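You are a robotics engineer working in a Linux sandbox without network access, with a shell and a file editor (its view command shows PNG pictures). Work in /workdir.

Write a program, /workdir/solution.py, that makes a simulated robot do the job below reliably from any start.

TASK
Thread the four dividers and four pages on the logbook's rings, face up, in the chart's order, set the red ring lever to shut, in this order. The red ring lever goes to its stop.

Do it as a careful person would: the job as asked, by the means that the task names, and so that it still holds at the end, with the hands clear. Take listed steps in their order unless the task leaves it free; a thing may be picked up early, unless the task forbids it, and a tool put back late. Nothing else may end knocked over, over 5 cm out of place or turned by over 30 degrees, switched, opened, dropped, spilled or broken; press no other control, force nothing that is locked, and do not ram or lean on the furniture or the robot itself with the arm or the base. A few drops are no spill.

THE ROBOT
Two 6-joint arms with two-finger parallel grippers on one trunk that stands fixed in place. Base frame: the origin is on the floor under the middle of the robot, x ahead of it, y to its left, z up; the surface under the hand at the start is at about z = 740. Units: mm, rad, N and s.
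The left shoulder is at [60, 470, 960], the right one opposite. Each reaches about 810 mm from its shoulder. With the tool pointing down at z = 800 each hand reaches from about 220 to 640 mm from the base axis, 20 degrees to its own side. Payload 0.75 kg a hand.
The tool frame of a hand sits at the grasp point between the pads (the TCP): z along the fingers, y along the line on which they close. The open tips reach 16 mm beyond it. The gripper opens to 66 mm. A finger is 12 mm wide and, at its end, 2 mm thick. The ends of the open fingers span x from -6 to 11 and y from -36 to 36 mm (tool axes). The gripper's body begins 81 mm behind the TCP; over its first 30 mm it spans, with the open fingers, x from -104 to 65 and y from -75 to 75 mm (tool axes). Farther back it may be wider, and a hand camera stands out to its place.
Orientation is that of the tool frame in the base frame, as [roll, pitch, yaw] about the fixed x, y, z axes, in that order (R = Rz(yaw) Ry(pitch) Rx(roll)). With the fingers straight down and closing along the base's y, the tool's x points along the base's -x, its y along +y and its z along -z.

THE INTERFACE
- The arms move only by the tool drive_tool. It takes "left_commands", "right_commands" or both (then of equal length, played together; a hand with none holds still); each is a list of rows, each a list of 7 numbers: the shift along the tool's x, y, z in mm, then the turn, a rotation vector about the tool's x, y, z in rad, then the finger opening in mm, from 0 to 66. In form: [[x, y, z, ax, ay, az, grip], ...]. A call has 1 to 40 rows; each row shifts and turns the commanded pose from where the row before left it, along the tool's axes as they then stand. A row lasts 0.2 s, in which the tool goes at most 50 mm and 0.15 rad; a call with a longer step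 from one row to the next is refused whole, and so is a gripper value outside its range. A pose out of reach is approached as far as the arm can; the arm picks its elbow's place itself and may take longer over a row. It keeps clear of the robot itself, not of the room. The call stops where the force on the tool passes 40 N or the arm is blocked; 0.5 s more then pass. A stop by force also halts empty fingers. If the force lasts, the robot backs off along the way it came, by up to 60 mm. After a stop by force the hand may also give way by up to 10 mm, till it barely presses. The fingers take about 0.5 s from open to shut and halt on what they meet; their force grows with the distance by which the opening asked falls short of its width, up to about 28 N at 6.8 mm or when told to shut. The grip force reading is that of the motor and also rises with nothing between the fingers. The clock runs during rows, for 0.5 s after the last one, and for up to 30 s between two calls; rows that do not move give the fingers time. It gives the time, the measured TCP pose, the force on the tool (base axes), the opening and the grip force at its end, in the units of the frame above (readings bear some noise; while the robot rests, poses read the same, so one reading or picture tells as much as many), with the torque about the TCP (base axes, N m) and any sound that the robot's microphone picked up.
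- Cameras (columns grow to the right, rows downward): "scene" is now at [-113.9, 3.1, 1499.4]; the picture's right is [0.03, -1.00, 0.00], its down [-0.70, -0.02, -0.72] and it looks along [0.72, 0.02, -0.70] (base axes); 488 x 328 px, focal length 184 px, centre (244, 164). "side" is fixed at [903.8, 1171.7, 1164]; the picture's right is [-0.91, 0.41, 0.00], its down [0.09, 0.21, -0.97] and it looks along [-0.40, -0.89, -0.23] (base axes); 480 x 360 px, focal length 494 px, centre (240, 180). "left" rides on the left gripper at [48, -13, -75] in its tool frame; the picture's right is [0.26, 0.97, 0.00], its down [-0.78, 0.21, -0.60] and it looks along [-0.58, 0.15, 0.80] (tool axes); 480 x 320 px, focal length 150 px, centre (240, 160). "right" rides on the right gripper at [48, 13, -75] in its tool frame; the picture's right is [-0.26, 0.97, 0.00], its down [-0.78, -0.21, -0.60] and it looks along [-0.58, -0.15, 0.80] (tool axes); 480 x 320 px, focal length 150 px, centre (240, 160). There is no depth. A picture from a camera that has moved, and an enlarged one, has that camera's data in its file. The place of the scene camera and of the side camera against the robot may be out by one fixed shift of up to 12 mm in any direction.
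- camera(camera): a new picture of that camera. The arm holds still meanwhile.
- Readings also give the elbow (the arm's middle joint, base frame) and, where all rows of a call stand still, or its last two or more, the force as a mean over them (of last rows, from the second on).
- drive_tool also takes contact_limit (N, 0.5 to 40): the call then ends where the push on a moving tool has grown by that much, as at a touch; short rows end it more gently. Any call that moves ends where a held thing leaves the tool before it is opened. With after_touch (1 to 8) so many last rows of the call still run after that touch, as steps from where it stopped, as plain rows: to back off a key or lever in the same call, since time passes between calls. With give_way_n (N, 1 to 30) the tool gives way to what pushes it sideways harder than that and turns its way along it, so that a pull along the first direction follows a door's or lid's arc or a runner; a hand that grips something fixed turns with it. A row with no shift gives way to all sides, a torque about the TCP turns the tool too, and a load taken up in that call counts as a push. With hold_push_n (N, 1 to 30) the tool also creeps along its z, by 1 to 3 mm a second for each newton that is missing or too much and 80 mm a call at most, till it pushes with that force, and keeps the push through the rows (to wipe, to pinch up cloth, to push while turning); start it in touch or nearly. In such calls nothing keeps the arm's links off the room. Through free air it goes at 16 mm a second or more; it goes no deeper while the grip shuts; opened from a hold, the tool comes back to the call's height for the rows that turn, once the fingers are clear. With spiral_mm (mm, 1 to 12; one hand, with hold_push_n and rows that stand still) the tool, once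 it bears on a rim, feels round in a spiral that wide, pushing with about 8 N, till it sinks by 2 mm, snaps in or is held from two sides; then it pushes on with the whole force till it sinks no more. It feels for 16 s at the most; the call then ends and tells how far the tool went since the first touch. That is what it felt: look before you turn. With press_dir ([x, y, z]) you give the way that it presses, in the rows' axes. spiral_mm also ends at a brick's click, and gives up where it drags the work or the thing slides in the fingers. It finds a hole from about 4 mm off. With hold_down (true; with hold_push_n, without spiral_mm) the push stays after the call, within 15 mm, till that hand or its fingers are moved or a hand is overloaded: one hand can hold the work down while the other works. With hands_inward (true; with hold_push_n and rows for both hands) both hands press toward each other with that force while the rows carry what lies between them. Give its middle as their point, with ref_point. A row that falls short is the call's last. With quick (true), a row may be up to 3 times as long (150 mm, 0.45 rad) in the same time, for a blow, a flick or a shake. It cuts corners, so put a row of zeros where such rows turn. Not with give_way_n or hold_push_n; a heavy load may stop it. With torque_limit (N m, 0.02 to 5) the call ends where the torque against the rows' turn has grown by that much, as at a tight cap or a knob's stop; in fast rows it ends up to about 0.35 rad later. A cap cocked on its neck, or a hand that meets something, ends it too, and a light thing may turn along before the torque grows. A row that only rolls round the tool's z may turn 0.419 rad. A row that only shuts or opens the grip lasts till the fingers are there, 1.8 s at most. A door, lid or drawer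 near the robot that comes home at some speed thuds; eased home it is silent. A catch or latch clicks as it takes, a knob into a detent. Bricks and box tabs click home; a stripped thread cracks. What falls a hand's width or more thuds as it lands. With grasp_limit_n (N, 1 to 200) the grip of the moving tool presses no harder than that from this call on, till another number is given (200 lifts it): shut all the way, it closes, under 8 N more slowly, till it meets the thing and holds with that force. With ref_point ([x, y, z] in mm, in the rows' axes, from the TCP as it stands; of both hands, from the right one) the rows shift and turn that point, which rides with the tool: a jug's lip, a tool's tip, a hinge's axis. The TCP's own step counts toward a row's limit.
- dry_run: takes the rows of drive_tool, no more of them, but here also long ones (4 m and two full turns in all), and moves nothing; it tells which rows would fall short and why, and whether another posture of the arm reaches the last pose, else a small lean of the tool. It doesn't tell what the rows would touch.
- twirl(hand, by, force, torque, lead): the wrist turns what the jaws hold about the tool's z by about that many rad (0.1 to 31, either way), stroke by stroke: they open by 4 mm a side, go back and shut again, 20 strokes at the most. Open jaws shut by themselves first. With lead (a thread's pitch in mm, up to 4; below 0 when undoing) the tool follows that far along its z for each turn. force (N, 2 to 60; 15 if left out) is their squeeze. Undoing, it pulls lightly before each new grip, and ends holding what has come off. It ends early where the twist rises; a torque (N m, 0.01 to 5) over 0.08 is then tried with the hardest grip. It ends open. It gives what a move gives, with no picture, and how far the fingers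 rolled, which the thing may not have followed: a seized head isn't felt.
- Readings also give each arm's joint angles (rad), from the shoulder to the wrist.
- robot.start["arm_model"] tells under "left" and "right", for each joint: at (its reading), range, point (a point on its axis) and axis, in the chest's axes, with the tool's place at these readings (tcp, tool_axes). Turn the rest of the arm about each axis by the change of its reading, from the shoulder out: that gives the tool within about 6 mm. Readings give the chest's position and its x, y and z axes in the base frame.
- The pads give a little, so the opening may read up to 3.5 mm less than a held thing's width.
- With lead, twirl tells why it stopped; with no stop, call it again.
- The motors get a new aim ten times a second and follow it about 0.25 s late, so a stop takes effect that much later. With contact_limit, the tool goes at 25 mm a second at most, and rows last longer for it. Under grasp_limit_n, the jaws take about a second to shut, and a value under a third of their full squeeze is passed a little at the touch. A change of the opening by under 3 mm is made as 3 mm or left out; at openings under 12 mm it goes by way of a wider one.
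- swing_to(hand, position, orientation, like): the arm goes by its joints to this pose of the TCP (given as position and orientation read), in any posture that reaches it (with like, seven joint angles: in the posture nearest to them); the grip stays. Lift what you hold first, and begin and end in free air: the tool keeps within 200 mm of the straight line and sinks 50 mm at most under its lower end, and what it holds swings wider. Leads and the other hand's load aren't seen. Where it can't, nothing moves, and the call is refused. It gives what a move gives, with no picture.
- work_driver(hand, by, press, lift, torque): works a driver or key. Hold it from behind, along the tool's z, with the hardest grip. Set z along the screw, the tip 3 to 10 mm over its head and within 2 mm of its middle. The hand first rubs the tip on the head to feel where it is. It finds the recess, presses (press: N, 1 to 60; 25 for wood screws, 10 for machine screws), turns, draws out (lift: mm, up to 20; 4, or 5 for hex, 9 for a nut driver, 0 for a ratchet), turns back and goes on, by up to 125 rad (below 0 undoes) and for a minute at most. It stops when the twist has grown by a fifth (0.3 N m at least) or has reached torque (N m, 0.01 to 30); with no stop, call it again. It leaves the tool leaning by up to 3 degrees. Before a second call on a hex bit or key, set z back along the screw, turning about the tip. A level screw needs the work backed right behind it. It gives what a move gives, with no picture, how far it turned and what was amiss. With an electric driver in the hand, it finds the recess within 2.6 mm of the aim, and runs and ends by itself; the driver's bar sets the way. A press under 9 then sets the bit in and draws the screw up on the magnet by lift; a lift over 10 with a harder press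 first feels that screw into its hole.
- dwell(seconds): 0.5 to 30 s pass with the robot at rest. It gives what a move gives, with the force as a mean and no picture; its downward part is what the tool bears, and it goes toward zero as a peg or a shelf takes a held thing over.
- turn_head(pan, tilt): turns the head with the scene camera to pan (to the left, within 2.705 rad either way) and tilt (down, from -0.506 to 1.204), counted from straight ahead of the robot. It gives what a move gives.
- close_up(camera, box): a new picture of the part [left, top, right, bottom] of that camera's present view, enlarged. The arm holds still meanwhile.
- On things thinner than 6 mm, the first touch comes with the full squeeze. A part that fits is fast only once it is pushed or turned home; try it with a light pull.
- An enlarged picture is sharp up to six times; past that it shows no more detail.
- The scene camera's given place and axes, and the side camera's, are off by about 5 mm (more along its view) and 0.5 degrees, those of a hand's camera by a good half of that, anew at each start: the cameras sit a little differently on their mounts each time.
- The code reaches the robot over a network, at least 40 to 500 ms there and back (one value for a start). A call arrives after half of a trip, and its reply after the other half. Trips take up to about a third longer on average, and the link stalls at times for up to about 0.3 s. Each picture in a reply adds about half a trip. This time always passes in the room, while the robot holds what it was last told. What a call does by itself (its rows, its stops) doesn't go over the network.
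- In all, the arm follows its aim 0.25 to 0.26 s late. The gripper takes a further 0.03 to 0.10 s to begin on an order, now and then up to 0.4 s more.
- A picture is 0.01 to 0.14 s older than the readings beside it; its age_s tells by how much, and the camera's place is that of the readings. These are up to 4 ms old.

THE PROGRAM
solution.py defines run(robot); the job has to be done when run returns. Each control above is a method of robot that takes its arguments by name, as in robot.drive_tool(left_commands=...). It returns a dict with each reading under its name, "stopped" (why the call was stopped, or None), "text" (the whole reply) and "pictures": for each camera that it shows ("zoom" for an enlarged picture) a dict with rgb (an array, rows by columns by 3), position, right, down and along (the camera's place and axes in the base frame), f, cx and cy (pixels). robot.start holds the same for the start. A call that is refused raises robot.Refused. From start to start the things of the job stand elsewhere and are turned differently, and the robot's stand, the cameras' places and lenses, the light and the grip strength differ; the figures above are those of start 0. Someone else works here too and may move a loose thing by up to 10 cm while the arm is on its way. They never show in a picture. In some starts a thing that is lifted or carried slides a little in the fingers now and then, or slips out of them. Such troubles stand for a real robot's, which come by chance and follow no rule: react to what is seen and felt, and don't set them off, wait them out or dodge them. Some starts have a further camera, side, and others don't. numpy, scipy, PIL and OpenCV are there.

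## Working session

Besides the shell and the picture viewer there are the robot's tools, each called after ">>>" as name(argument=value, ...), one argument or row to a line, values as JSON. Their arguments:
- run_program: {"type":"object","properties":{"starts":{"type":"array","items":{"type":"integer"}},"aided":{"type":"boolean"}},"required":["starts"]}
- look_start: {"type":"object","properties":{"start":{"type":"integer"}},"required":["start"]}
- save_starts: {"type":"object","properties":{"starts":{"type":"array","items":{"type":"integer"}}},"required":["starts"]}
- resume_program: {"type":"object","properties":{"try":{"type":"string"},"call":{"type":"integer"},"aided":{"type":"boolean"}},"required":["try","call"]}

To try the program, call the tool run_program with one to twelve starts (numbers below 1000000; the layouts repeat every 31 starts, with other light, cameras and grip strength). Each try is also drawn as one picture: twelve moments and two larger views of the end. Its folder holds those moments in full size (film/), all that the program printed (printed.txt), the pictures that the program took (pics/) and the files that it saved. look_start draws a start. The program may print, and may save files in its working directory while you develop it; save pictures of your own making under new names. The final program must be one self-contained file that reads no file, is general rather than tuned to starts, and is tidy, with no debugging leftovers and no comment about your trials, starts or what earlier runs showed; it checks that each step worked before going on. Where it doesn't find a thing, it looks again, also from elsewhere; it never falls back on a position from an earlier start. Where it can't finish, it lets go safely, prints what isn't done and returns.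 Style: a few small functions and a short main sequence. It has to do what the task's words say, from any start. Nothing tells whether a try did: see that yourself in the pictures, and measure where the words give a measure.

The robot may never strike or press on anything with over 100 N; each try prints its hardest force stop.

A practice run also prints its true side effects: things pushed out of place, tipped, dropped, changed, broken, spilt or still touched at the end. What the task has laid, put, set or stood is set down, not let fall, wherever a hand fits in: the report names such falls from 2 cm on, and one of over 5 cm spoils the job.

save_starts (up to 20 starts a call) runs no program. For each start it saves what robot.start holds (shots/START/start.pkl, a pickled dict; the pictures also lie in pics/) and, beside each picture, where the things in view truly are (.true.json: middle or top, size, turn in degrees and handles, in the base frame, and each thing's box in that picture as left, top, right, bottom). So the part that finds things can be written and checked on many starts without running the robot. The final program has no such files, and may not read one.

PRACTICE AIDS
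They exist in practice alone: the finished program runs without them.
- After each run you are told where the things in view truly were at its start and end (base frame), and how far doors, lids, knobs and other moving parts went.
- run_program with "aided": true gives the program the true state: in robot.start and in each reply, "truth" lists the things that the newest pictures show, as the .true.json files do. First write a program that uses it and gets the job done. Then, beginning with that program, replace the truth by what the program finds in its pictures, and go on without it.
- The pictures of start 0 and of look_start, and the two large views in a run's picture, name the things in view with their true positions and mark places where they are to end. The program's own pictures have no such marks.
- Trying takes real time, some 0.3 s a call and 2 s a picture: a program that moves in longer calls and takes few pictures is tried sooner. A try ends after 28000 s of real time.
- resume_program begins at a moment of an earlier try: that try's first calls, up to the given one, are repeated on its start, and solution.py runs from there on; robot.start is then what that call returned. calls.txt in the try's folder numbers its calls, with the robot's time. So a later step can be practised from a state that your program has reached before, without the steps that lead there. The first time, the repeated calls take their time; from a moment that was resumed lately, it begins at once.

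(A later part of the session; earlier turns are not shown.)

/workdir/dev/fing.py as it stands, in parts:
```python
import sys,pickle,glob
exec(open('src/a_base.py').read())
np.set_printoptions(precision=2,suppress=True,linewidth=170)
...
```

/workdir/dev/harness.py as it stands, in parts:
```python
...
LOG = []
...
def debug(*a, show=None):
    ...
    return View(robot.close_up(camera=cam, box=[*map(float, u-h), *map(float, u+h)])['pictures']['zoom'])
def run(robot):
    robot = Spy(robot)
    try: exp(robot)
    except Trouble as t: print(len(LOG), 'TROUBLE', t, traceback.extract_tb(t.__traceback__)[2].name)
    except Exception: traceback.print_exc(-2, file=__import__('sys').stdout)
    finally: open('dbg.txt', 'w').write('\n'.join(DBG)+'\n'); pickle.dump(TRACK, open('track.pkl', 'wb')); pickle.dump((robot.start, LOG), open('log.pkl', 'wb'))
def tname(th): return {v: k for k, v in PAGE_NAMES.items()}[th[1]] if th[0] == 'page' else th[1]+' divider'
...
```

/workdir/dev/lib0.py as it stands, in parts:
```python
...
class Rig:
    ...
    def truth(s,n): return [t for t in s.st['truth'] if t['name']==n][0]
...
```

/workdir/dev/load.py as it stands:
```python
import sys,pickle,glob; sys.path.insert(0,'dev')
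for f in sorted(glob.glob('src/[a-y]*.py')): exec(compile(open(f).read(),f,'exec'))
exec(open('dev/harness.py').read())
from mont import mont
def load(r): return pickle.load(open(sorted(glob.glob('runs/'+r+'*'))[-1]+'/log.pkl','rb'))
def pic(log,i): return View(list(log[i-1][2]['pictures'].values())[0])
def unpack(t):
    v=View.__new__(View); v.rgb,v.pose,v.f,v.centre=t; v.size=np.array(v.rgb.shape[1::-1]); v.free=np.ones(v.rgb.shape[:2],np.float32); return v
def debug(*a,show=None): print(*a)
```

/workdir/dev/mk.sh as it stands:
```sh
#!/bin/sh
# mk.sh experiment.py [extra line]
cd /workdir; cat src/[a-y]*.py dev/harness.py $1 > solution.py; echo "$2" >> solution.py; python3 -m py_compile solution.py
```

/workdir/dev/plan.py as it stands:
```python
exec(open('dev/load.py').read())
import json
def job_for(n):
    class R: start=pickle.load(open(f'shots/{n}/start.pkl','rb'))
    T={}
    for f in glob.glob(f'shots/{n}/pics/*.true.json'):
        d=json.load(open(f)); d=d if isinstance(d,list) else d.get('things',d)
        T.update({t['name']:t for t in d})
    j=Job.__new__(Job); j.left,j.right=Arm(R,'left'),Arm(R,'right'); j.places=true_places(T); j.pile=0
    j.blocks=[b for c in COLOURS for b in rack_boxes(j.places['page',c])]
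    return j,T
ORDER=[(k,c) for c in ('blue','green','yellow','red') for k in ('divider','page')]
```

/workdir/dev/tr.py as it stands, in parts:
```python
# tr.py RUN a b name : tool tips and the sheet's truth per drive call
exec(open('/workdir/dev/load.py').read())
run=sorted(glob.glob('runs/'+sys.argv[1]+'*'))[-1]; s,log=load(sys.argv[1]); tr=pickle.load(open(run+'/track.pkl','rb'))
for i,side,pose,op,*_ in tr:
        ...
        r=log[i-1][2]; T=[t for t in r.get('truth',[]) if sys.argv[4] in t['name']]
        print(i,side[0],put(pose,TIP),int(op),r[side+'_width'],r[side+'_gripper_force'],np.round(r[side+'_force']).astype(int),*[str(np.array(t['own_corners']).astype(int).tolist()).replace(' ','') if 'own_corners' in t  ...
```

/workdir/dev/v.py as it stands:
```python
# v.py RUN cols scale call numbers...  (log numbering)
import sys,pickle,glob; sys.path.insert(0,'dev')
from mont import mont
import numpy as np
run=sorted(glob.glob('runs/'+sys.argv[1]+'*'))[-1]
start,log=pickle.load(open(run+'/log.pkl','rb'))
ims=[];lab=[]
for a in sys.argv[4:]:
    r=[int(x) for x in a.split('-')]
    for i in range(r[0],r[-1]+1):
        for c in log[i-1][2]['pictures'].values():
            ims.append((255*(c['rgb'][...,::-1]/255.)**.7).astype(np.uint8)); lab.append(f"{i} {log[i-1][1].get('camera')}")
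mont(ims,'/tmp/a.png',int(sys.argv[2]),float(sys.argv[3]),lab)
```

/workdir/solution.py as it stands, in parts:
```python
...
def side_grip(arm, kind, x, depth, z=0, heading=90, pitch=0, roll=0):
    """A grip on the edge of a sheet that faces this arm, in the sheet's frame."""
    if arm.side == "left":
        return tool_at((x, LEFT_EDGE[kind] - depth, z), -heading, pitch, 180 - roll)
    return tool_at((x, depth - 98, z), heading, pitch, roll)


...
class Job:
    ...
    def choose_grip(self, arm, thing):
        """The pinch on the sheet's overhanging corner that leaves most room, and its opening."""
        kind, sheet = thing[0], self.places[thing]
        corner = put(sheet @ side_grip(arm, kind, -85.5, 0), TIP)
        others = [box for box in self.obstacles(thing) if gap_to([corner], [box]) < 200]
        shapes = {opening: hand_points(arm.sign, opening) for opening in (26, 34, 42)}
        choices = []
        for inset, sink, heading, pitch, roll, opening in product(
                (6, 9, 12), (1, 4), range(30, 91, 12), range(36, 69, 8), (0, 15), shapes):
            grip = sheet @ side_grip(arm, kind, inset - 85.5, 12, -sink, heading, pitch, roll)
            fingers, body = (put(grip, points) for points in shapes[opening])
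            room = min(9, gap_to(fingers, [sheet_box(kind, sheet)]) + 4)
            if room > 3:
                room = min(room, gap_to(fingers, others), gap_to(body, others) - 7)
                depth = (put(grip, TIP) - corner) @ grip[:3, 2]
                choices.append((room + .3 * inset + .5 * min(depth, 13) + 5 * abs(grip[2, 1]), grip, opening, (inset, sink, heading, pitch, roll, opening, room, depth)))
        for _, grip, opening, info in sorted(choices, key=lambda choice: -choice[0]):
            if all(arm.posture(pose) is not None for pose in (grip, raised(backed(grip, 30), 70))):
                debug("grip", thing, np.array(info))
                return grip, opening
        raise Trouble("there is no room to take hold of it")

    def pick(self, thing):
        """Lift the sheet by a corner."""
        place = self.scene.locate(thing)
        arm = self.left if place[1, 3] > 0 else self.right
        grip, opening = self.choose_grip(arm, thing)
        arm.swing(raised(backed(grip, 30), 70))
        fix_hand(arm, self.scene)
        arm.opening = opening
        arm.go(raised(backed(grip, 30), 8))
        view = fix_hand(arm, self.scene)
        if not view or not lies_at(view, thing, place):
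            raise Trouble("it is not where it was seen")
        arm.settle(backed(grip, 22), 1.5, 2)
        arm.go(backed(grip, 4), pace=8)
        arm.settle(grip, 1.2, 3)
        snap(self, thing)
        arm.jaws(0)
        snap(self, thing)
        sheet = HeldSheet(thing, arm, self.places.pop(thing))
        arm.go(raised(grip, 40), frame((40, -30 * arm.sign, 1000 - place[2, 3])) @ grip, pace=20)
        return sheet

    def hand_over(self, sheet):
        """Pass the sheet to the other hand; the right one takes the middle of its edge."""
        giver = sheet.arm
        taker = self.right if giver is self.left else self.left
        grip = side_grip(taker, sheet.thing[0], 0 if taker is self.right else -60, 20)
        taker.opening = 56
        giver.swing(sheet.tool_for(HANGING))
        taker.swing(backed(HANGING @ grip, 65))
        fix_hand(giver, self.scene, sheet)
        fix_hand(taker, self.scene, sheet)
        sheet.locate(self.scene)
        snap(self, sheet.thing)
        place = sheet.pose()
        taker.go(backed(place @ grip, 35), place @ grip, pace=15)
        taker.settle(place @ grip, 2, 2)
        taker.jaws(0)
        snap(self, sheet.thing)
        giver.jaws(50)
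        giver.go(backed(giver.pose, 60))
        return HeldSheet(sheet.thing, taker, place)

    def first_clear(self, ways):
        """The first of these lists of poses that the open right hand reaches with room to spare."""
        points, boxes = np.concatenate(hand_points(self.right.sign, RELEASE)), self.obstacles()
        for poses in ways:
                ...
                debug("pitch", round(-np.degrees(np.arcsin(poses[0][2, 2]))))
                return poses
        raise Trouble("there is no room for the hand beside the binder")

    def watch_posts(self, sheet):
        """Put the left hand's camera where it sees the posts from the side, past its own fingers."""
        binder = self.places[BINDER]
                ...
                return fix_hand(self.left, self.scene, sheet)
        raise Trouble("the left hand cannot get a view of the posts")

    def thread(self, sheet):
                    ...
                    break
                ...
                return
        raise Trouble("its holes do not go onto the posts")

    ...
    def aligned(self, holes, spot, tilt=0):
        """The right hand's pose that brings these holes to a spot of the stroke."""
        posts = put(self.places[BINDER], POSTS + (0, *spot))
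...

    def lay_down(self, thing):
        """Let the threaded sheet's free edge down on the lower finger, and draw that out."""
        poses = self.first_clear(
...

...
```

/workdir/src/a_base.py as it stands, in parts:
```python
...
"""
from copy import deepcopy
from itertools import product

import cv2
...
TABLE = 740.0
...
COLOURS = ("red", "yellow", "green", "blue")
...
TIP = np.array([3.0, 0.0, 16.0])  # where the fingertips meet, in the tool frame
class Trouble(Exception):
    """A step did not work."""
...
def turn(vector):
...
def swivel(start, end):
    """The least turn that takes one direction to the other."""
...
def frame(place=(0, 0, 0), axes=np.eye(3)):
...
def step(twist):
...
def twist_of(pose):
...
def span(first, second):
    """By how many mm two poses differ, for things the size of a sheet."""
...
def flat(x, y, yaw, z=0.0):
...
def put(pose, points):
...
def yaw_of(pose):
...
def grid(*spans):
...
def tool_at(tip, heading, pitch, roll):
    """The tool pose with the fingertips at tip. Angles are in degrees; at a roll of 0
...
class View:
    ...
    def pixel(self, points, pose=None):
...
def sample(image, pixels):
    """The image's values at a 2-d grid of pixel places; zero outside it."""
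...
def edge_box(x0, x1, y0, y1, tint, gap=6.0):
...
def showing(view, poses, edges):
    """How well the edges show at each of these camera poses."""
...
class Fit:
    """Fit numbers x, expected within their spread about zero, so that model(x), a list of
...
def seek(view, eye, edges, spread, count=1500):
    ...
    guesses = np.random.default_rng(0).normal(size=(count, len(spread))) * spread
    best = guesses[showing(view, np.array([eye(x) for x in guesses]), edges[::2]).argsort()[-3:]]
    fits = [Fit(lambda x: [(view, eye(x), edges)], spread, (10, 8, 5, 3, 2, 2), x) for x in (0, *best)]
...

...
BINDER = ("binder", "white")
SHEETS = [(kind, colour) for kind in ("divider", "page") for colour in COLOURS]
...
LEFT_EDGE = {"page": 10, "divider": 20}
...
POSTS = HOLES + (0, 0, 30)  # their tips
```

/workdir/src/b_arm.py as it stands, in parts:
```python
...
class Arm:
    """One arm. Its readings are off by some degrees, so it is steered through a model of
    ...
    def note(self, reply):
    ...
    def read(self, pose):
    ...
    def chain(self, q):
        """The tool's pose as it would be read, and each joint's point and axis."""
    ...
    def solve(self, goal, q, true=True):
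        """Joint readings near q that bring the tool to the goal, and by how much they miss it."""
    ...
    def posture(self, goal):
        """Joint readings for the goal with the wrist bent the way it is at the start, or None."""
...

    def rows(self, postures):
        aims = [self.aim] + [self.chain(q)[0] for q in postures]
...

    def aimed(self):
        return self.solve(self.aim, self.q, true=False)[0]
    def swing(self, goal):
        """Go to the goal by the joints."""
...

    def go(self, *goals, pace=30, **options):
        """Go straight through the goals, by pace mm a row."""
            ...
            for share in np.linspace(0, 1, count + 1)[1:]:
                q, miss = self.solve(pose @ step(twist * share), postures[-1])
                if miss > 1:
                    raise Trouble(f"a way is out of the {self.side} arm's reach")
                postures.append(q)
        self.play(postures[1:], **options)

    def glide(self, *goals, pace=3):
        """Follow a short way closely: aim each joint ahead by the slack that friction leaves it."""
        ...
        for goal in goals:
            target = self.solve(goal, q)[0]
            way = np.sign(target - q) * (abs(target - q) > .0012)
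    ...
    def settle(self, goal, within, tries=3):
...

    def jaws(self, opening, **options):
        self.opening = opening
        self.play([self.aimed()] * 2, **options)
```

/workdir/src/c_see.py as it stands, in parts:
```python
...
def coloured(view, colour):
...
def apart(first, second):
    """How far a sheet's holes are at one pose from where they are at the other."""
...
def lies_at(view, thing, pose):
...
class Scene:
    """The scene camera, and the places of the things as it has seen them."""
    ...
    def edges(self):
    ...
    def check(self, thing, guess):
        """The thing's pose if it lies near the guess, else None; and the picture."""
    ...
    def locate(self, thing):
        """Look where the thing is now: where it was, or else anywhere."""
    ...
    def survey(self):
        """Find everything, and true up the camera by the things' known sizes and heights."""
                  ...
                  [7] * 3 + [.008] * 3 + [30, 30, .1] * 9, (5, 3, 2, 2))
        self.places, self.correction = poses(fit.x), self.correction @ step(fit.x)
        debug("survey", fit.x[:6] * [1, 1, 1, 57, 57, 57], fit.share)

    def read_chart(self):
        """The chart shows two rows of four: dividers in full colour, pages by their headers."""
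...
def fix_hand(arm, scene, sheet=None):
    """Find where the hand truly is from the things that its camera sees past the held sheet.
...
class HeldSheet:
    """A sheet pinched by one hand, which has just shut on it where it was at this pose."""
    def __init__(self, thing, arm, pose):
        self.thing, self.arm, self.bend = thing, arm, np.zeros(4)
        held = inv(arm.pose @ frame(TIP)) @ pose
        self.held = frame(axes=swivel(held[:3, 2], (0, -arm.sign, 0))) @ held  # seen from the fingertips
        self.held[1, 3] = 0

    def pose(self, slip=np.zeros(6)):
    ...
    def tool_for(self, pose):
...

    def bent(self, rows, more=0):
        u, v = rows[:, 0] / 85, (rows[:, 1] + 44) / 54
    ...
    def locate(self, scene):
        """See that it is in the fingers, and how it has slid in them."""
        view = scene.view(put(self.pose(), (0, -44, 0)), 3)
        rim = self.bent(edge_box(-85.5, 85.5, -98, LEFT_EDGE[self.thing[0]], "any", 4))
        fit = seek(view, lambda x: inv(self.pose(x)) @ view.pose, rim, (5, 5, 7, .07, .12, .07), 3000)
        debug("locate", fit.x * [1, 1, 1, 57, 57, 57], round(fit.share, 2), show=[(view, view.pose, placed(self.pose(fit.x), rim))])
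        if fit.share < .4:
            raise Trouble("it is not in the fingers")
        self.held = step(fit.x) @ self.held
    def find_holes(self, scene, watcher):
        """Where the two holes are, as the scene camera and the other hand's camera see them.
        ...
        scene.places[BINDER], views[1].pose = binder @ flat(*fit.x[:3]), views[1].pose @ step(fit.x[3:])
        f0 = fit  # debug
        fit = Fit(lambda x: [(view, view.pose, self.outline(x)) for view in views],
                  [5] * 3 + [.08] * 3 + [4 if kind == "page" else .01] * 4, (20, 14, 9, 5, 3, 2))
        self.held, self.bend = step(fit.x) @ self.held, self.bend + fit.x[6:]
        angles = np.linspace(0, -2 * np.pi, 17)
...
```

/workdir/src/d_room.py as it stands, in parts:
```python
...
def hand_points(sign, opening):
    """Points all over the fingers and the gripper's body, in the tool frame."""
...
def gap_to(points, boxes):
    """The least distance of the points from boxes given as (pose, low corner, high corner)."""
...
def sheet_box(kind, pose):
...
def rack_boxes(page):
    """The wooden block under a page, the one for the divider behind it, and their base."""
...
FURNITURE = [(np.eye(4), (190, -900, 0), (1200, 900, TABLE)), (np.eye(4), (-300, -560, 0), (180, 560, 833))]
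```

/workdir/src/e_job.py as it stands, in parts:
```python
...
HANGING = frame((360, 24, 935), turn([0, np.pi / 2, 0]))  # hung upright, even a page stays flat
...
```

```bash
cd /workdir && cat > dev/p_lever.py <<'E'
exec(open('dev/plan.py').read())
np.set_printoptions(precision=2)
s,L=load('026_start3')
for i,(n,k,r) in enumerate(L):
    if n=='drive_tool' and 20<i<45: print(i+1,len(k['right_commands']),r['right_joint angles'],r['right_width'],[l for l in r['text'].split('\n') if 'reach' in l])
for n in (0,1,3,5,10,13,20,29):
    j,T=job_for(n); B=j.places[BINDER]
    for arm in (j.right,j.left):
        print(n, B[:2,3].round(), round(np.degrees(yaw_of(B))), arm.side, *[''.join('Y' if arm.posture(B@tool_at((-91,32,8),0,p,roll)) is not None else '.' for p in range(40,141,5)) for roll in (-90,90)])
E
python3 dev/p_lever.py; python3 dev/v.py 026_start3 3 .8 25 26 27 35 36 37
```

```text
22 4 [1.03, 0.958, 0.0, 1.098, -0.44, 0.941, 1.262] 40.0 []
23 2 [1.03, 0.958, 0.0, 1.098, -0.44, 0.941, 1.262] 17.1 []
24 4 [1.03, 0.958, 0.0, 1.096, -0.433, 0.942, 1.265] 17.1 []
28 10 [0.962, 1.031, 0.0, 0.885, -0.178, 1.15, 1.033] 17.1 []
29 4 [0.965, 1.031, 0.0, 0.895, -0.178, 1.138, 1.031] 17.1 []
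33 12 [0.899, 1.216, 0.0, 0.475, 0.009, 1.492, 0.899] 17.1 []
34 6 [0.901, 1.206, 0.0, 0.515, 0.005, 1.468, 0.901] 17.1 []
38 7 [0.843, 1.21, 0.0, 0.489, 0.154, 1.611, 0.834] 17.1 []
39 9 [0.843, 1.203, 0.0, 0.223, 0.154, 1.754, 0.867] 17.2 []
43 13 [0.796, 1.096, 0.0, 0.438, 0.271, 1.766, 0.796] 17.1 []
44 13 [0.796, 1.096, 0.0, 0.436, 0.272, 1.768, 0.799] 17.1 []
0 [457. -76.] 0 right YYYYYYYYYYYYYYYY..... YYYYYYYYYYYYYYYY.....
0 [457. -76.] 0 left YYYYYYYYYY........... YYYYYYYYYYY..........
1 [462. -41.] -7 right YYYYYYYYYYYYY........ YYYYYYYYYYYYYY.......
1 [462. -41.] -7 left YYYYYYYYYYYYY........ YYYYYYYYYYYYY........
3 [509. -32.] 2 right YYYYYYYYYYY.......... YYYYYYYYYYY..........
3 [509. -32.] 2 left YYYYYYYYYYY.......... YYYYYYYYYYY..........
5 [454. -31.] -7 right YYYYYYYYYYYYY........ YYYYYYYYYYYYY........
5 [454. -31.] -7 left YYYYYYYYYYYYYY....... YYYYYYYYYYYYYY.......
10 [ 419. -150.] -1 right YYYYYYYYYYYYYYYYYYYYY YYYYYYYYYYYYYYYYYYYYY
10 [ 419. -150.] -1 left ..................... .....................
13 [ 484. -103.] 1 right YYYYYYYYYYYYYYYY..... YYYYYYYYYYYYYYYY.....
13 [ 484. -103.] 1 left YYYYY................ YYYYY................
20 [ 441. -152.] -4 right YYYYYYYYYYYYYYYYYYYY. YYYYYYYYYYYYYYYYYYYYY
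20 [ 441. -152.] -4 left ..................... .....................
29 [ 428. -148.] -3 right YYYYYYYYYYYYYYYYYYYYY YYYYYYYYYYYYYYYYYYYYY
29 [ 428. -148.] -3 left ..................... .....................
```

View /tmp/a.png

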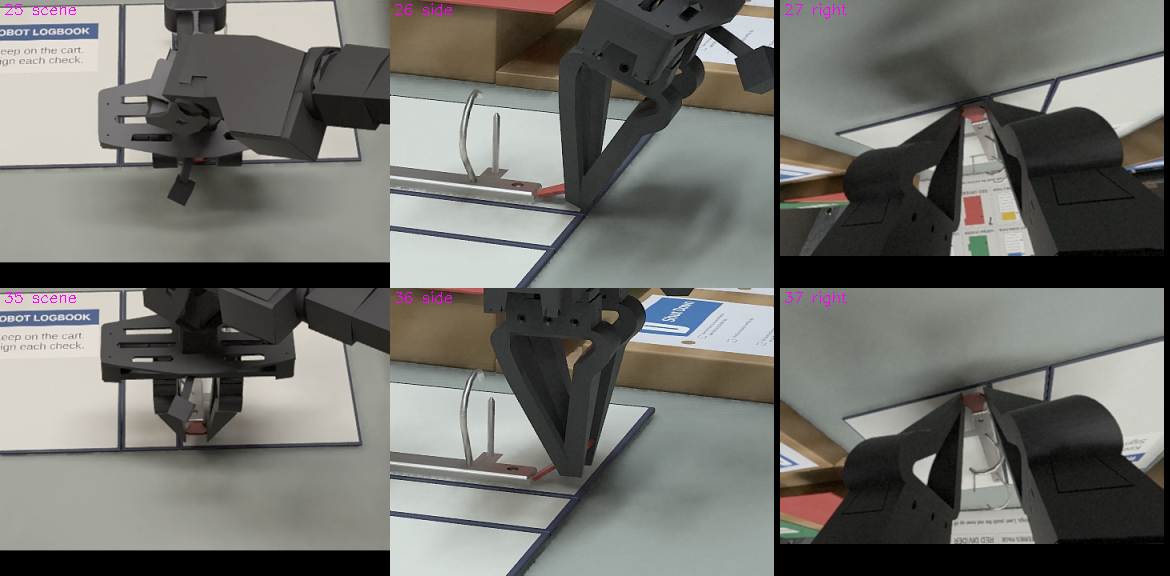

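```bash
cd /workdir && python3 - <<'E'
import pickle,glob
for f in sorted(glob.glob('runs/01[5-9]*/log.pkl')+glob.glob('runs/02[0-3]*/log.pkl')):
    st,L=pickle.load(open(f,'rb'))
    seen=set()
    for i,(n,k,r) in enumerate(L):
        for l in r['text'].split('\n'):
            if not l.startswith(('left_','right_','chest','head','time','left joints','right joints')) and n=='drive_tool' and l[:30] not in seen:
                seen.add(l[:30]); print(f[5:16],i+1,len(k.get('left_commands',k.get('right_commands'))),l[:200])
E
du -sh runs; df -h . | tail -1; grep -n "grip\|locate" runs/023_start0/dbg.txt
```

```text
019_start0/ 226 3 stops so far: 1, the hardest at 44 N
019_start0/ 226 3 stopped in row 3 (left hand): the force on the tool passed its limit at 44 N (the readings are from after the stop); the commanded pose is now the measured one
022_start0/ 2 3 stops so far: 1, the hardest at 44 N
023_start5/ 72 2 right hand out of reach, approached as far as the arm can: row 2 (row 2: the arm would meet the robot's body; short by 25.0 mm and 0.0 rad)
1.5G	runs
/dev/vda        252G  3.0G   79G   4% /
3:16 grip ('divider', 'blue') [12.   4.  42.  36.   0.  26.   9.  16.1]
9:33 locate [-1.8 -2.7  6.1 -0.1  0.3 -0.2] 0.92
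25:64 grip ('page', 'blue') [12.   4.  78.  60.   0.  26.   4.4 10.6]
31:79 locate [  6.    5.5 -24.    3.  -12.1  -7.4] 0.51
34:90 locate [  9.2 -14.1  14.5  -7.   -0.2  -6.9] 0.48
```

```bash
cd /workdir && grep -h "grip\|locate" runs/023_start2/dbg.txt runs/019_start0/dbg.txt| head -30; python3 dev/tr.py 023_start0 64 84 "shut down"; python3 dev/mont.py /tmp/a.png 2 .55 runs/023_start0/fit079_locate_0.jpg $(ls runs/019_start0/fit*locate* | sed -n 2p)
```

```text
16 grip ('divider', 'blue') [12.   1.  30.  36.   0.  34.   9.  13.8]
33 locate [-1.3 -1.6  5.2  0.3 -0.6 -0.4] 0.87
66 grip ('page', 'blue') [12.   1.  42.  60.  15.  42.   8.3  9.3]
83 locate [-0.1  4.1  8.4 -5.7 -5.5 -5.4] 0.87
93 locate [ 0.4 -2.4 -0.9 -2.8  0.4 -0.5] 0.86
137 grip ('divider', 'green') [12.   1.  30.  36.   0.  34.   9.  13.8]
154 locate [-0.9  2.3  6.5  0.1 -0.5  0.2] 0.89
165 locate [-2.  -2.7 -1.   0.3  0.3 -0.1] 0.85
203 grip ('page', 'green') [12.   1.  66.  36.   0.  26.   8.5 13.4]
220 locate [ -0.1  -2.6  10.5  10.5 -10.9  -0.5] 0.88
16 grip ('divider', 'blue') [ 0.  40.  36.   0.  34.   7.  14.3]
33 locate [-2.6 -2.7  7.8 -0.1  0.5 -0.2] 0.92
65 grip ('page', 'blue') [ 0.  80.  52.   0.  26.   3.3  9.3]
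81 locate [ -3.9  10.8   7.2  -7.8 -11.2  -0.5] 0.84
91 locate [ 3.1 -2.9 -0.8 -5.2 -0.1 -0.2] 0.9
152 grip ('divider', 'green') [ 0.  30.  36.   0.  34.   7.  13.8]
169 locate [-3.1  1.3  8.   0.1 -0.9 -0.3] 0.92
179 locate [ 0.  -4.1 -2.1  0.  -0.  -0.5] 0.88
219 grip ('page', 'green') [ 3.  90.  44.   0.  26.   6.9 11.4]
65 r [ 263.7 -366.4  857.8] 66 66.1 0.0 [ 0 -1  2] [[244,-254,761],[244,-362,762],[415,-362,762],[415,-254,762]]
67 r [ 263.4 -365.   797.5] 26 26.1 0.0 [1 0 2] [[244,-254,761],[244,-362,762],[415,-362,762],[415,-254,762]]
69 r [ 261.3 -360.7  778.3] 26 26.1 0.1 [ 2  0 -2] [[244,-254,761],[244,-362,762],[415,-362,762],[415,-254,762]]
70 r [ 260.3 -360.9  776.9] 26 26.1 0.0 [ 1  0 -2] [[244,-254,761],[244,-362,762],[415,-362,762],[415,-254,762]]
71 r [ 263.5 -351.7  764.5] 26 26.1 0.2 [-2 -1  3] [[245,-253,761],[244,-361,762],[415,-362,762],[416,-254,762]]
72 r [ 263.2 -350.8  758.5] 26 26.1 0.0 [-1  0 -1] [[245,-253,761],[244,-361,762],[415,-362,762],[416,-254,762]]
73 r [ 263.  -350.4  758.6] 0 1.4 27.6 [ 1 -2  0] [[227,-264,740],[245,-351,764],[407,-330,762],[385,-225,762]]
74 r [ 304.8 -322.7  989.8] 0 1.4 27.9 [ 1  0 -3] [[303,-239,938],[288,-323,995],[413,-392,943],[432,-305,882]]
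75 r [ 357.6  -63.2 1009.9] 0 1.4 27.5 [-4 -3  1] [[390,29,997],[350,-65,1021],[354,-113,859],[398,-18,834]]
76 l [ 361.9   80.7 1005.5] 56 56.0 0.1 [1 0 2] [[391,30,997],[351,-64,1021],[356,-112,860],[401,-18,835]]
80 l [357.5  -9.2 997.9] 56 56.0 0.1 [-3  4  2] [[400,26,1006],[352,-64,1022],[362,-104,858],[415,-12,842]]
81 l [361.8 -12.3 990.8] 56 56.0 0.0 [-1  1  0] [[401,25,1007],[352,-64,1022],[362,-103,858],[419,-13,843]]
82 l [359.7 -13.1 990.7] 56 56.0 0.0 [0 1 0] [[400,27,1006],[352,-64,1022],[362,-104,858],[417,-12,842]]
83 l [359.7 -13.1 991.2] 0 0.0 21.7 [-2  0  0] [[392,31,997],[352,-63,1021],[356,-111,860],[401,-17,835]]
84 r [ 359.6  -60.9 1009.8] 50 50.2 0.1 [-3 -2  1] [[419,26,751],[323,66,752],[253,-87,740],[351,-128,751]]
```

View /tmp/a.png

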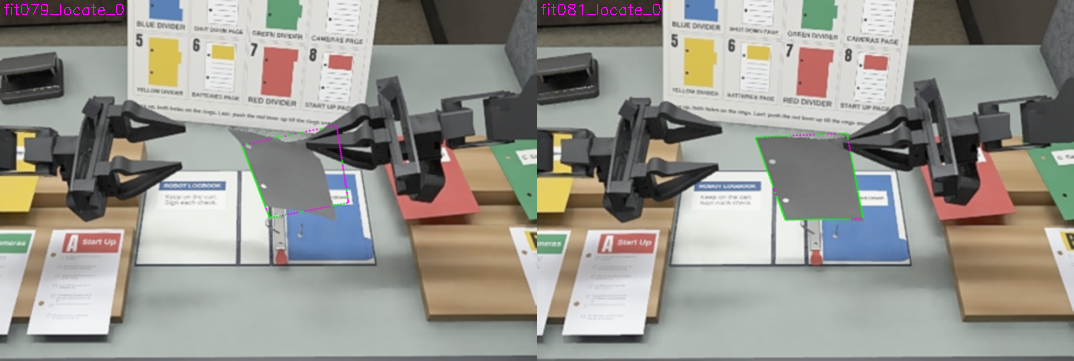

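```bash
cd /workdir && cat > dev/t_loc.py <<'E'
exec(open('dev/load.py').read())
import re
cases=[]
if not os.path.exists('/tmp/loc.pkl'):
  for run in sorted(glob.glob('runs/01[89]*')+glob.glob('runs/023*')):
    if not os.path.exists(run+'/dbg.txt') or not os.path.exists(run+'/track.pkl'): continue
    s,L=pickle.load(open(run+'/log.pkl','rb')); tr=pickle.load(open(run+'/track.pkl','rb'))
    for line in open(run+'/dbg.txt'):
        w=line.split()
        if len(w)<2: continue
        if w[1]=='survey': corr=step(np.array(re.search(r'\[(.*)\]',line)[1].split(),float)/[1,1,1,57,57,57])
        if w[1]=='grip': th=eval(re.search(r'\(.*\)',line)[0])
        if w[1]=='locate' and th[0]=='page':
            i=int(w[0]); v=pic(L,i); v.pose=v.pose@corr
            t=[t for t in tr if t[0]<i][-2]
            T=[t for t in L[i-1][2]['truth'] if t['name']==tname(th)]
            cases.append((run[5:],i,v,t[2],np.array(T[0]['own_corners']) if T else None))
  pickle.dump(cases,open('/tmp/loc.pkl','wb'))
cases=pickle.load(open('/tmp/loc.pkl','rb'))
def seek(view, eye, edges, spread, count=1500, keep=3):
    guesses = np.random.default_rng(0).normal(size=(count, len(spread))) * spread
    best = guesses[showing(view, np.array([eye(x) for x in guesses]), edges[::2]).argsort()[-keep:]]
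    fits = [Fit(lambda x: [(view, eye(x), edges)], spread, (10, 8, 5, 3, 2, 2), x) for x in (0, *best)]
    return max(fits, key=lambda fit: fit.hit.sum())
rim=edge_box(-85.5,85.5,-98,10,'any',4); C=[(-85.5,10,0),(-85.5,-98,0),(85.5,-98,0),(85.5,10,0)]
for run,i,v,pose,tc in cases:
    held=inv(pose@frame(TIP))@HANGING
    P=lambda x: pose@frame(TIP)@step(x)@held
    t=time.time(); fit=seek(v,lambda x: inv(P(x))@v.pose,rim,(6,5,8,.17,.17,.17),10000,12)
    print(run,i,fit.x*[1,1,1,57,57,57],round(fit.share,2),None if tc is None else (put(P(fit.x),C)-tc)[0],round(time.time()-t,1))
E
python3 dev/t_loc.py
```

```text
018_start1 80 [ 2.5  2.7  0.9 -5.5 -4.2  3.8] 0.86 [ 9.6 -4.7 -0.4] 0.4
018_start1 91 [-11.    0.8   1.2  -3.2  -0.5  -1. ] 0.84 [ 7.9 -4.3 -0.3] 0.4
018_start4 81 [-4.9  4.3  2.9  3.3 -3.5 -7.1] 0.92 [-0.9  0.5 -2.6] 0.5
018_start4 92 [-8.7 -1.3 -1.  -6.8 -1.1 -0.1] 0.82 [-2.4  0.2 -0.9] 0.5
019_start0 81 [ -2.4   8.7   5.2  -7.6 -11.5  -1.3] 0.85 [10.6 -0.3 -5.9] 0.5
019_start0 91 [-5.9 -2.   1.  -5.2 -0.5 -0.4] 0.89 [ 8.  -0.2 -1.3] 0.4
019_start2 83 [  4.2  -0.9   6.  -11.5 -12.3   0.1] 0.88 [ 1.2 -4.6  0.3] 0.5
019_start2 93 [-13.1  -3.1   1.2  -5.   -0.5  -0.7] 0.89 [ 3.4 -4.3 -1.4] 0.4
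019_start2 238 [  8.4  -1.8   6.3   8.4 -10.   -4.7] 0.9 [ 1.3 -4.6 -0.2] 0.5
019_start3 79 [-0.7  6.7 -1.7 -4.1 -4.9 -4.9] 0.88 [ 4.7 -0.4 -6.5] 0.5
019_start3 90 [-7.5 -2.4  0.4 -8.7 -0.6 -2.4] 0.78 [ 4.  -0.8 -4.9] 0.4
019_start3 206 [ 0.3 -3.1  4.9  8.4 -6.8 -1.8] 0.94 [-0.9 -0.1 -3.6] 0.4
019_start3 308 [ -4.5   2.1   2.5 -11.8  -8.6  -1.7] 0.85 [ 3.7 -1.7 -6.6] 0.4
019_start3 319 [-7.7 -3.4  3.4 -3.7 -0.1 -1.2] 0.93 [ 0.5 -1.3 -3.2] 0.4
023_start0 79 [ -6.8  11.    0.9 -23.7 -14.3   0.2] 0.84 [19.1 -5.6 -4.3] 0.5
023_start0 90 [ 11.8  -9.9  23.5  15.2 -26.9  15.9] 0.51 [-62.1 -34.3 285.1] 0.5
023_start10 82 [-2.9  3.8  6.3 -2.4 -3.6 -6.1] 0.91 [14.6 -7.5 -2.1] 0.4
023_start10 92 [-7.8  1.2  1.2 -2.  -0.7 -1.2] 0.88 [12.2 -7.7 -0.1] 0.4
023_start2 83 [ 0.4  1.8  2.9 -5.8 -5.  -6. ] 0.87 [ 5.  -4.6 -2.5] 0.4
023_start2 93 [-10.   -1.7   1.3  -2.5  -0.5  -1.4] 0.88 [ 3.4 -4.5 -1.4] 0.4
023_start2 220 [  6.8  -5.8  10.1  10.5 -11.1   1. ] 0.9 [-0.1 -5.   0.3] 0.4
023_start5 86 [-13.2  -7.3 -34.4  13.2  -5.8  33.2] 0.59 [ 76.7 201.6 262.3] 0.4
023_start5 96 [ 20.3  -8.5  12.4  21.  -11.3  -4.1] 0.51 [ 70.1 221.4 283.1] 0.4
```

```bash
cd /workdir && cp -r src old/src_ctx3 && python3 - <<'E'
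def sub(f, *pairs):
    s=open(f).read()
    for a,b in zip(pairs[::2],pairs[1::2]):
        assert s.count(a)==1,(f,a,s.count(a))
        s=s.replace(a,b)
    open(f,'w').write(s)
open('dev/sub.py','w').write('''def sub(f, *pairs):
    s=open(f).read()
    for a,b in zip(pairs[::2],pairs[1::2]):
        assert s.count(a)==1,(f,a,s.count(a))
        s=s.replace(a,b)
    open(f,'w').write(s)
def between(f, a, b, new):
    s=open(f).read(); i=s.index(a); j=s.index(b,i) if b else len(s)
    open(f,'w').write(s[:i]+new+s[j:])
''')
exec(open('dev/sub.py').read())
sub('src/a_base.py', "edges[::2]).argsort()[-3:]]", "edges[::2]).argsort()[-count // 500:]]")
between('src/b_arm.py', "    def rows(self", "    def aimed(self", '''    def commands(self, postures):
        aims = [self.aim] + [self.chain(q)[0] for q in postures]
        rows = [[*twist_of(inv(a) @ b).tolist(), float(self.opening)] for a, b in zip(aims, aims[1:])]
        return {self.side + "_commands": rows}

    def play(self, postures):
        for first in range(0, len(postures), 40):
            some = postures[first:first + 40]
            reply = self.robot.drive_tool(**self.commands(some))
            self.note(reply)
            self.aim = self.chain(some[-1])[0]
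            if reply["stopped"] or "out of reach" in reply["text"]:
                self.aim = self.reading
                raise Trouble(f"the {self.side} arm was stopped: {reply['stopped'] or 'out of reach'}")

    def anchor(self):
        """Set the aim outright, since moves are relative and one that fell short leaves it unknown."""
        angles = Rotation.from_matrix(self.aim[:3, :3]).as_euler("xyz")
        self.note(self.robot.swing_to(hand=self.side, position=self.aim[:3, 3].tolist(),
                                      orientation=angles.tolist(), like=np.insert(self.q, 2, 0).tolist()))

    def reaches(self, *goals):
        """Whether the arm can take these poses in turn without meeting the robot itself."""
        postures = [self.posture(goal) for goal in goals]
        if any(q is None for q in postures):
            return False
        way = [*np.linspace(self.aimed(), postures[0], 20), *postures[1:]]
        return "short" not in self.robot.dry_run(**self.commands(way))["text"]

    def next_posture(self, goal, q):
        q, miss = self.solve(goal, q)
        if miss > 1:
            raise Trouble(f"a way is out of the {self.side} arm's reach")
        return q

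''')
sub('src/b_arm.py', '''                q, miss = self.solve(pose @ step(twist * share), postures[-1])
                if miss > 1:
                    raise Trouble(f"a way is out of the {self.side} arm's reach")
                postures.append(q)
        self.play(postures[1:], **options)''', '''                postures.append(self.next_posture(pose @ step(twist * share), postures[-1]))
        self.play(postures[1:])''', "pace=30, **options)", "pace=30)", "target = self.solve(goal, q)[0]", "target = self.next_posture(goal, q)",
'''    def jaws(self, opening, **options):
        self.opening = opening
        self.play([self.aimed()] * 2, **options)''', '''    def jaws(self, opening):
        self.opening = opening
        self.play([self.aimed()] * 2)

    @property
    def holds(self):
        return self.opening == 0 and self.width > .15''')
sub('src/c_see.py', "(5, 5, 7, .07, .12, .07), 3000)", "(6, 5, 8, .17, .17, .17), 10000)", '''        if fit.share < .4:
            raise Trouble("it is not in the fingers")''', '''        if fit.share < .66:
            raise Trouble("it is not to be seen in the fingers")''',
'''        f0 = fit  # debug
''', '''        f0 = fit  # debug
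        if fit.share < .5:
            raise Trouble("the binder is not where it was seen")
''')
E
cat > src/e_job.py <<'E'

# ---------------------------------------------------------------- the job

HANGING = frame((360, 24, 935), turn([0, np.pi / 2, 0]))  # hung upright, even a page stays flat
RELEASE = 30  # the opening at which a sheet is let go
# The holes' way onto the posts, as (to the left, up) from their tips. A page is hooked on
# and drawn back a little, because it would buckle if it were pushed.
STROKE = {"divider": [(0, 6), (0, -13)], "page": [(3.7, 2.6), (-3, -3.7), (-4.5, -16)]}
PIVOT = np.array([-71, 32, 3.4])  # of the lever, in the binder's frame


def raised(pose, height):
    return frame((0, 0, height)) @ pose


def backed(pose, distance):
    return pose @ frame((0, 0, -distance))


def side_grip(arm, kind, x, depth, z=0, heading=90, pitch=0, roll=0):
    """A grip on the edge of a sheet that faces this arm, in the sheet's frame."""
    if arm.side == "left":
        return tool_at((x, LEFT_EDGE[kind] - depth, z), -heading, pitch, 180 - roll)
    return tool_at((x, depth - 98, z), heading, pitch, roll)


def park(arm):
    arm.opening = 66
    arm.swing(tool_at((330, 470 * arm.sign, 1030), 0, 90, -90))


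class Job:
    def __init__(self, robot):
        self.left, self.right = Arm(robot, "left"), Arm(robot, "right")
        self.scene = Scene(robot)
        self.places, self.blocks, self.sheet, self.pile = self.scene.places, [], None, 0

    def look_around(self):
        """Find everything, and read the order off the chart."""
        park(self.left)
        park(self.right)
        self.scene.survey()
        self.blocks = [box for colour in COLOURS for box in rack_boxes(self.places["page", colour])]
        return self.scene.read_chart()

    def obstacles(self, but=None):
        lying = [sheet_box(thing[0], self.places[thing]) for thing in SHEETS if thing in self.places and thing != but]
        return FURNITURE + self.blocks + lying

    def choose_grip(self, arm, thing):
        """The pinch on the sheet's overhanging corner that leaves most room, and its opening."""
        kind, sheet = thing[0], self.places[thing]
        corner = put(sheet @ side_grip(arm, kind, -85.5, 0), TIP)
        others = [box for box in self.obstacles(thing) if gap_to([corner], [box]) < 200]
        shapes = {opening: hand_points(arm.sign, opening) for opening in (26, 34, 42)}

        def rate(angles, inset, sink, opening):
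            grip = sheet @ side_grip(arm, kind, inset - 85.5, 12, -sink, *angles)
            fingers, body = (put(grip, points) for points in shapes[opening])
            room = min(9, gap_to(fingers, [sheet_box(kind, sheet)]) + 4, gap_to(fingers, others), gap_to(body, others) - 7)
            depth = (put(grip, TIP) - corner) @ grip[:3, 2]
            return (room + .3 * inset + .5 * min(depth, 13) + 5 * abs(grip[2, 1])) * (room > 2), grip, opening, (inset, sink, *angles, opening, room, depth)

        choices = [max((rate(angles, *rest) for rest in product((6, 9, 12), (1, 4), shapes)), key=itemgetter(0))
                   for angles in product(range(30, 91, 12), range(36, 69, 8), (0, 15))]
        for rating, grip, opening, info in sorted(choices, key=itemgetter(0), reverse=True):
            if rating and arm.reaches(raised(backed(grip, 30), 70), raised(backed(grip, 35), -15), raised(grip, -15)):
                debug("grip", thing, np.array(info))
                return grip, opening
        raise Trouble("there is no room to take hold of it")

    def pick(self, thing):
        """Lift the sheet by a corner."""
        place = self.scene.locate(thing)
        arm = self.left if place[1, 3] > 0 else self.right
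        grip, opening = self.choose_grip(arm, thing)
        arm.swing(raised(backed(grip, 30), 70))
        fix_hand(arm, self.scene)
        arm.opening = opening
        arm.go(raised(backed(grip, 30), 8))
        view = fix_hand(arm, self.scene)
        if not view or not lies_at(view, thing, place):
            raise Trouble("it is not where it was seen")
        arm.settle(backed(grip, 22), 1.5, 2)
        arm.go(backed(grip, 4), pace=8)
        arm.settle(grip, 1.2, 3)
        if span(arm.pose, grip) > 5:
            raise Trouble("the fingers do not get round its corner")
        arm.jaws(0)
        if not arm.holds:
            raise Trouble("the fingers missed it")
        self.sheet = HeldSheet(thing, arm, self.places.pop(thing))
        arm.go(raised(grip, 40), frame((40, -30 * arm.sign, 1000 - place[2, 3])) @ grip, pace=20)

    def hand_over(self):
        """Pass the sheet to the other hand; the right one takes the middle of its edge."""
        sheet, giver = self.sheet, self.sheet.arm
        taker = self.right if giver is self.left else self.left
        grip = side_grip(taker, sheet.thing[0], 0 if taker is self.right else -60, 20)
        taker.opening = 56
        giver.swing(sheet.tool_for(HANGING))
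        taker.swing(backed(HANGING @ grip, 65))
        fix_hand(giver, self.scene, sheet)
        fix_hand(taker, self.scene, sheet)
        sheet.locate(self.scene)
        if span(sheet.pose(), HANGING) > 30 and giver.reaches(sheet.tool_for(HANGING)):
            giver.go(sheet.tool_for(HANGING), pace=12)
            sheet.locate(self.scene)
        place = sheet.pose()
        taker.go(backed(place @ grip, 35), place @ grip, pace=15)
        taker.settle(place @ grip, 2, 2)
        taker.jaws(0)
        debug("width", giver.width, taker.width)
        if not taker.holds:
            raise Trouble("the other hand missed it")
        self.sheet = HeldSheet(sheet.thing, taker, place)
        giver.jaws(50)
        giver.go(backed(giver.pose, 60))

    def first_clear(self, ways):
        """The first of these lists of poses that the open right hand reaches with room to spare."""
        points, boxes = np.concatenate(hand_points(self.right.sign, RELEASE)), self.obstacles()
        for poses in ways:
            if all(gap_to(put(pose, points), boxes) > 10 and self.right.posture(pose) is not None for pose in poses):
                debug("pitch", round(-np.degrees(np.arcsin(poses[0][2, 2]))))
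                return poses
        raise Trouble("there is no room for the hand beside the binder")

    def watch_posts(self):
        """Put the left hand's camera where it sees the posts from the side, past its own fingers."""
        binder = self.places[BINDER]
        for distance, slope, heading in ((190, 45, 0), (200, 38, 15), (230, 33, 20), (270, 30, 25), (330, 28, 25)):
            eye = POSTS.mean(0) + distance * np.array([0, np.cos(np.radians(slope)), np.sin(np.radians(slope))])
            pose = binder @ tool_at(eye, heading - 90, slope + 10, -90) @ frame(TIP - self.left.mount[:3, 3])
            if self.left.reaches(pose):
                debug("watch", distance)
                self.left.opening = 66
                return self.left.swing(pose)
        raise Trouble("the left hand cannot get a view of the posts")

    def bring_to_posts(self):
        arm, sheet, binder = self.right, self.sheet, self.places[BINDER]
        above = binder @ tool_at((0, -5, 72), 90, 28, 0) @ frame(-sheet.drooping()[:3, 3])
        arm.swing(raised(backed(above, 60), 40))
        self.watch_posts()
        if apart(binder, self.scene.locate(BINDER)) > 8:
            raise Trouble("the binder has been moved")
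        fix_hand(self.left, self.scene, sheet)
        arm.go(above)
        sheet.held = sheet.drooping()
        fix_hand(arm, self.scene, sheet)

    def holes(self):
        """Where the sheet's holes are from the posts' tips, in the binder's axes."""
        holes = self.sheet.find_holes(self.scene, self.left)
        debug("holes", (put(inv(self.places[BINDER]), holes) - POSTS).ravel())
        return put(inv(self.places[BINDER]), holes) - POSTS

    def aligned(self, holes, spot, tilt=0):
        """The right hand's pose that brings these holes to a spot of the stroke."""
        binder, holes = self.places[BINDER], POSTS + holes
        turning = turn([-tilt, 0, 0]) @ swivel(holes[1] - holes[0], (1, 0, 0))
        move = frame(POSTS.mean(0) + (0, *spot), turning) @ frame(-holes.mean(0))
        return binder @ move @ inv(binder) @ self.right.pose

    def stroke(self, first, *rest):
        """Line the holes up and put them over the posts. Tells whether both are on."""
        holes = self.holes()
        for _ in range(5):
            self.right.settle(self.aligned(holes, first), .8)
            holes = self.holes()
            if (abs(holes - (0, *first)) < (1.2, 1.3, 2)).all():
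                break
        self.right.glide(*[self.aligned(holes, spot) for spot in rest])
        for _ in range(4):
            holes = self.holes()
            debug("HOLES", self.sheet.thing, _, holes.ravel())
            if holes[:, 2].max() < -5 and abs(holes[:, :2]).max() < 3.8:
                return True
            if holes[:, 1].min() < -3.8:
                break
            self.right.glide(self.aligned(holes * (1, 1, 0), (-1, -2)))  # it rests on the tips
        return False

    def thread(self):
        """Hold the sheet as flat as the room allows, and try the stroke from above."""
        sheet, spots, holes = self.sheet, STROKE[self.sheet.thing[0]], self.holes()
        low, = self.first_clear([self.aligned(holes, spots[-1], tilt)] for tilt in np.arange(-.25, .3, .025))
        above = frame(self.places[BINDER][:3, 1:3] @ np.subtract(spots[0], spots[-1])) @ raised(low, 12)
        self.right.go(raised(above, 20), pace=10)
        hanging_free = sheet.held, sheet.bend
        for _ in range(4):
            self.right.glide(above, pace=5)
            sheet.held, sheet.bend = hanging_free
            if self.stroke(*spots):
                return
        raise Trouble("its holes do not go onto the posts")

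    def lay_down(self):
        """Let the threaded sheet's free edge down on the lower finger, and draw that out."""
        poses = self.first_clear(
            [self.places[BINDER] @ tool_at((0, y, self.pile + height), heading, pitch, 0) @ frame((0, RELEASE / 2, 0))
             for y in (-88, -116)] for height, heading, pitch in product(range(15, 50, 5), (90, 70, 50), range(30, 58, 3)))
        debug("lay", put(inv(self.places[BINDER]) @ poses[0], TIP - (0, RELEASE / 2, 0))[2] - self.pile)
        self.right.jaws(RELEASE)
        self.sheet = None
        self.right.go(*poses, pace=8)
        self.right.go(raised(backed(poses[1], 30), 100))

    def file(self, thing):
        if not self.sheet:
            self.pick(thing)
        self.hand_over()
        if self.sheet.arm is self.left:
            self.hand_over()
        self.bring_to_posts()
        self.thread()
        self.lay_down()
        park(self.left)
        park(self.right)

    def is_filed(self, thing):
        if self.sheet or thing in self.places:
            return False
        binder = self.scene.locate(BINDER)
        pose = self.scene.check(thing, raised(binder, self.pile + 1))[0]
        return pose is not None and apart(pose, binder) < 6

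    def shut_rings(self):
        """Take the lever by its sides and turn it up about its pivot."""
        arm, binder = self.right, self.scene.locate(BINDER)
        for pitch in (60, 54, 48, 44, 40):
            grip = tool_at((-91, 32, 5), 0, pitch, -90)
            arc = [binder @ frame(PIVOT, turn([0, angle, 0])) @ frame(-PIVOT) @ grip for angle in np.radians([0, 11, 22, 33, 44])]
            if arm.reaches(raised(arc[0], 70), arc[0], raised(arc[-1], -10)):
                break
        debug("lever pitch", pitch)
        arm.opening = 36
        arm.swing(raised(arc[0], 70))
        fix_hand(arm, self.scene)
        arm.go(backed(raised(arc[0], 8), 22))
        view = fix_hand(arm, self.scene)
        if not view or not lies_at(view, BINDER, binder):
            raise Trouble("the binder is not where it was seen")
        arm.settle(arc[0], 1.2)
        arm.jaws(0)
        if arm.width < 10:
            raise Trouble("the fingers missed the lever")
        lever_snap(self, None)
        for pose in arc[1:]:
            arm.settle(pose, 1.5, 2)
            lever_snap(self, pose)
        arm.jaws(36)
        arm.go(backed(arm.pose, 30), frame((-40, -20, 100)) @ arm.pose)
        park(arm)

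    def rings_are_shut(self):
        """The shut lever stands up, so there is no red where the open one's end lies."""
        end = put(self.scene.locate(BINDER), grid((-98, -93, 3), (29, 35, 3), (11, 11, 1)))
        view = self.scene.view(end[0], 6)
        debug("red", sample(coloured(view, "red"), view.pixel(end)[None]).mean())
        return sample(coloured(view, "red"), view.pixel(end)[None]).mean() < .2

    def draw_back(self):
        """Get the hands clear after a step has failed; a sheet that is still held stays so."""
        if self.sheet and not self.sheet.arm.holds:
            self.sheet = None
        holder = self.sheet and self.sheet.arm
        for arm in sorted((self.left, self.right), key=lambda arm: arm is holder):
            with suppress(Trouble):
                if arm is not holder and arm.opening == 0:
                    arm.jaws(RELEASE)
                clear = raised(arm.pose, 40) if arm is holder else backed(arm.pose, 40)
                arm.go(clear, raised(clear, max(0, 950 - clear[2, 3])), pace=15)
            with suppress(Trouble, arm.robot.Refused):
                if arm is not holder:
                    park(arm)
                arm.anchor()

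    def put_aside(self):
        """Lay a sheet that cannot be filed on the table in front of the robot."""
        arm, self.sheet = self.sheet.arm, None
        spot = flat(300, 44, 0, TABLE + 20) @ side_grip(arm, "page", 0, 20, pitch=45)
        with suppress(Trouble):
            arm.swing(raised(spot, 160))
            arm.go(spot, pace=10)
        self.draw_back()

    def achieve(self, action, done, tries=5):
        for _ in range(tries):
            try:
                action()
            except (Trouble, self.left.robot.Refused) as trouble:
                print("trying again, because", trouble, len(LOG))
                self.draw_back()
            if done():
                return
        raise Trouble("no try worked")


def run(robot):
    job, order = Job(robot), []
    try:
        job.achieve(lambda: order.extend(job.look_around()), lambda: order)
        while order:
            job.achieve(lambda: job.file(order[0]), lambda: job.is_filed(order[0]))
            order.pop(0)
            job.pile += 1.25
        job.achieve(job.shut_rings, job.rings_are_shut)
        print("All eight sheets are on the rings, and the rings are shut.")
    except Trouble as trouble:
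        if job.sheet:
            job.put_aside()
        print(f"Stopped, because {trouble}. Not done:", *[f"the {colour} {kind}," for kind, colour in order], "the ring lever.")
E
python3 - <<'E'
exec(open('/workdir/dev/sub.py').read())
sub('src/a_base.py','from copy import deepcopy\nfrom itertools import product\n','from contextlib import suppress\nfrom copy import deepcopy\nfrom itertools import product\nfrom operator import itemgetter\n')
sub('src/c_see.py','''        self.places, self.correction = poses(fit.x), self.correction @ step(fit.x)
''','''        self.places.update(poses(fit.x))
        self.correction = self.correction @ step(fit.x)
''','''    def bent(self''','''    def drooping(self):
        """How it sits in the right hand's fingers when it is held out flat."""
        return frame(axes=turn([.28 * (self.thing[0] == "page"), 0, 0])) @ self.held

    def bent(self''','''        rim = self.bent(edge_box(-85.5, 85.5, -98, LEFT_EDGE[self.thing[0]], "any", 4))''','''        rim = edge_box(-85.5, 85.5, -98, LEFT_EDGE[self.thing[0]], "any", 4)''',
'''        self.thing, self.arm, self.bend = thing, arm, np.zeros(4)
        held = inv(arm.pose @ frame(TIP)) @ pose
        self.held = frame(axes=swivel(held[:3, 2], (0, -arm.sign, 0))) @ held  # seen from the fingertips
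        self.held[1, 3] = 0
''','''        self.thing, self.arm = thing, arm
        self.held = inv(arm.pose @ frame(TIP)) @ pose  # seen from the fingertips
        self.flatten()

    def flatten(self):
        """Take it to lie flat in the plane between the pads."""
        self.held = frame(axes=swivel(self.held[:3, 2], (0, -self.arm.sign, 0))) @ self.held
        self.held[1, 3], self.bend = 0, np.zeros(4)
''')
sub('src/e_job.py','''        taker.opening = 56
''','''        taker.opening = 56
        sheet.flatten()
''')
sub('dev/harness.py','def run(robot):\n','main_run = run\ndef run(robot):\n')
E
cat > dev/e12.py <<'E'
SNAP = False
def lever_snap(job, goal):
    r = job.left.robot; B = job.places[BINDER]
    r.camera(camera='right')
    if r.truth: debug('lever', put(inv(B) @ job.right.pose, TIP), job.right.force, r.truth['red ring lever'].get('now'), r.truth['logbook binder']['centre'], r.truth['logbook binder']['yaw'])
exp = main_run
E
sh dev/mk.sh dev/e12.py
```

```text
(no output)
```

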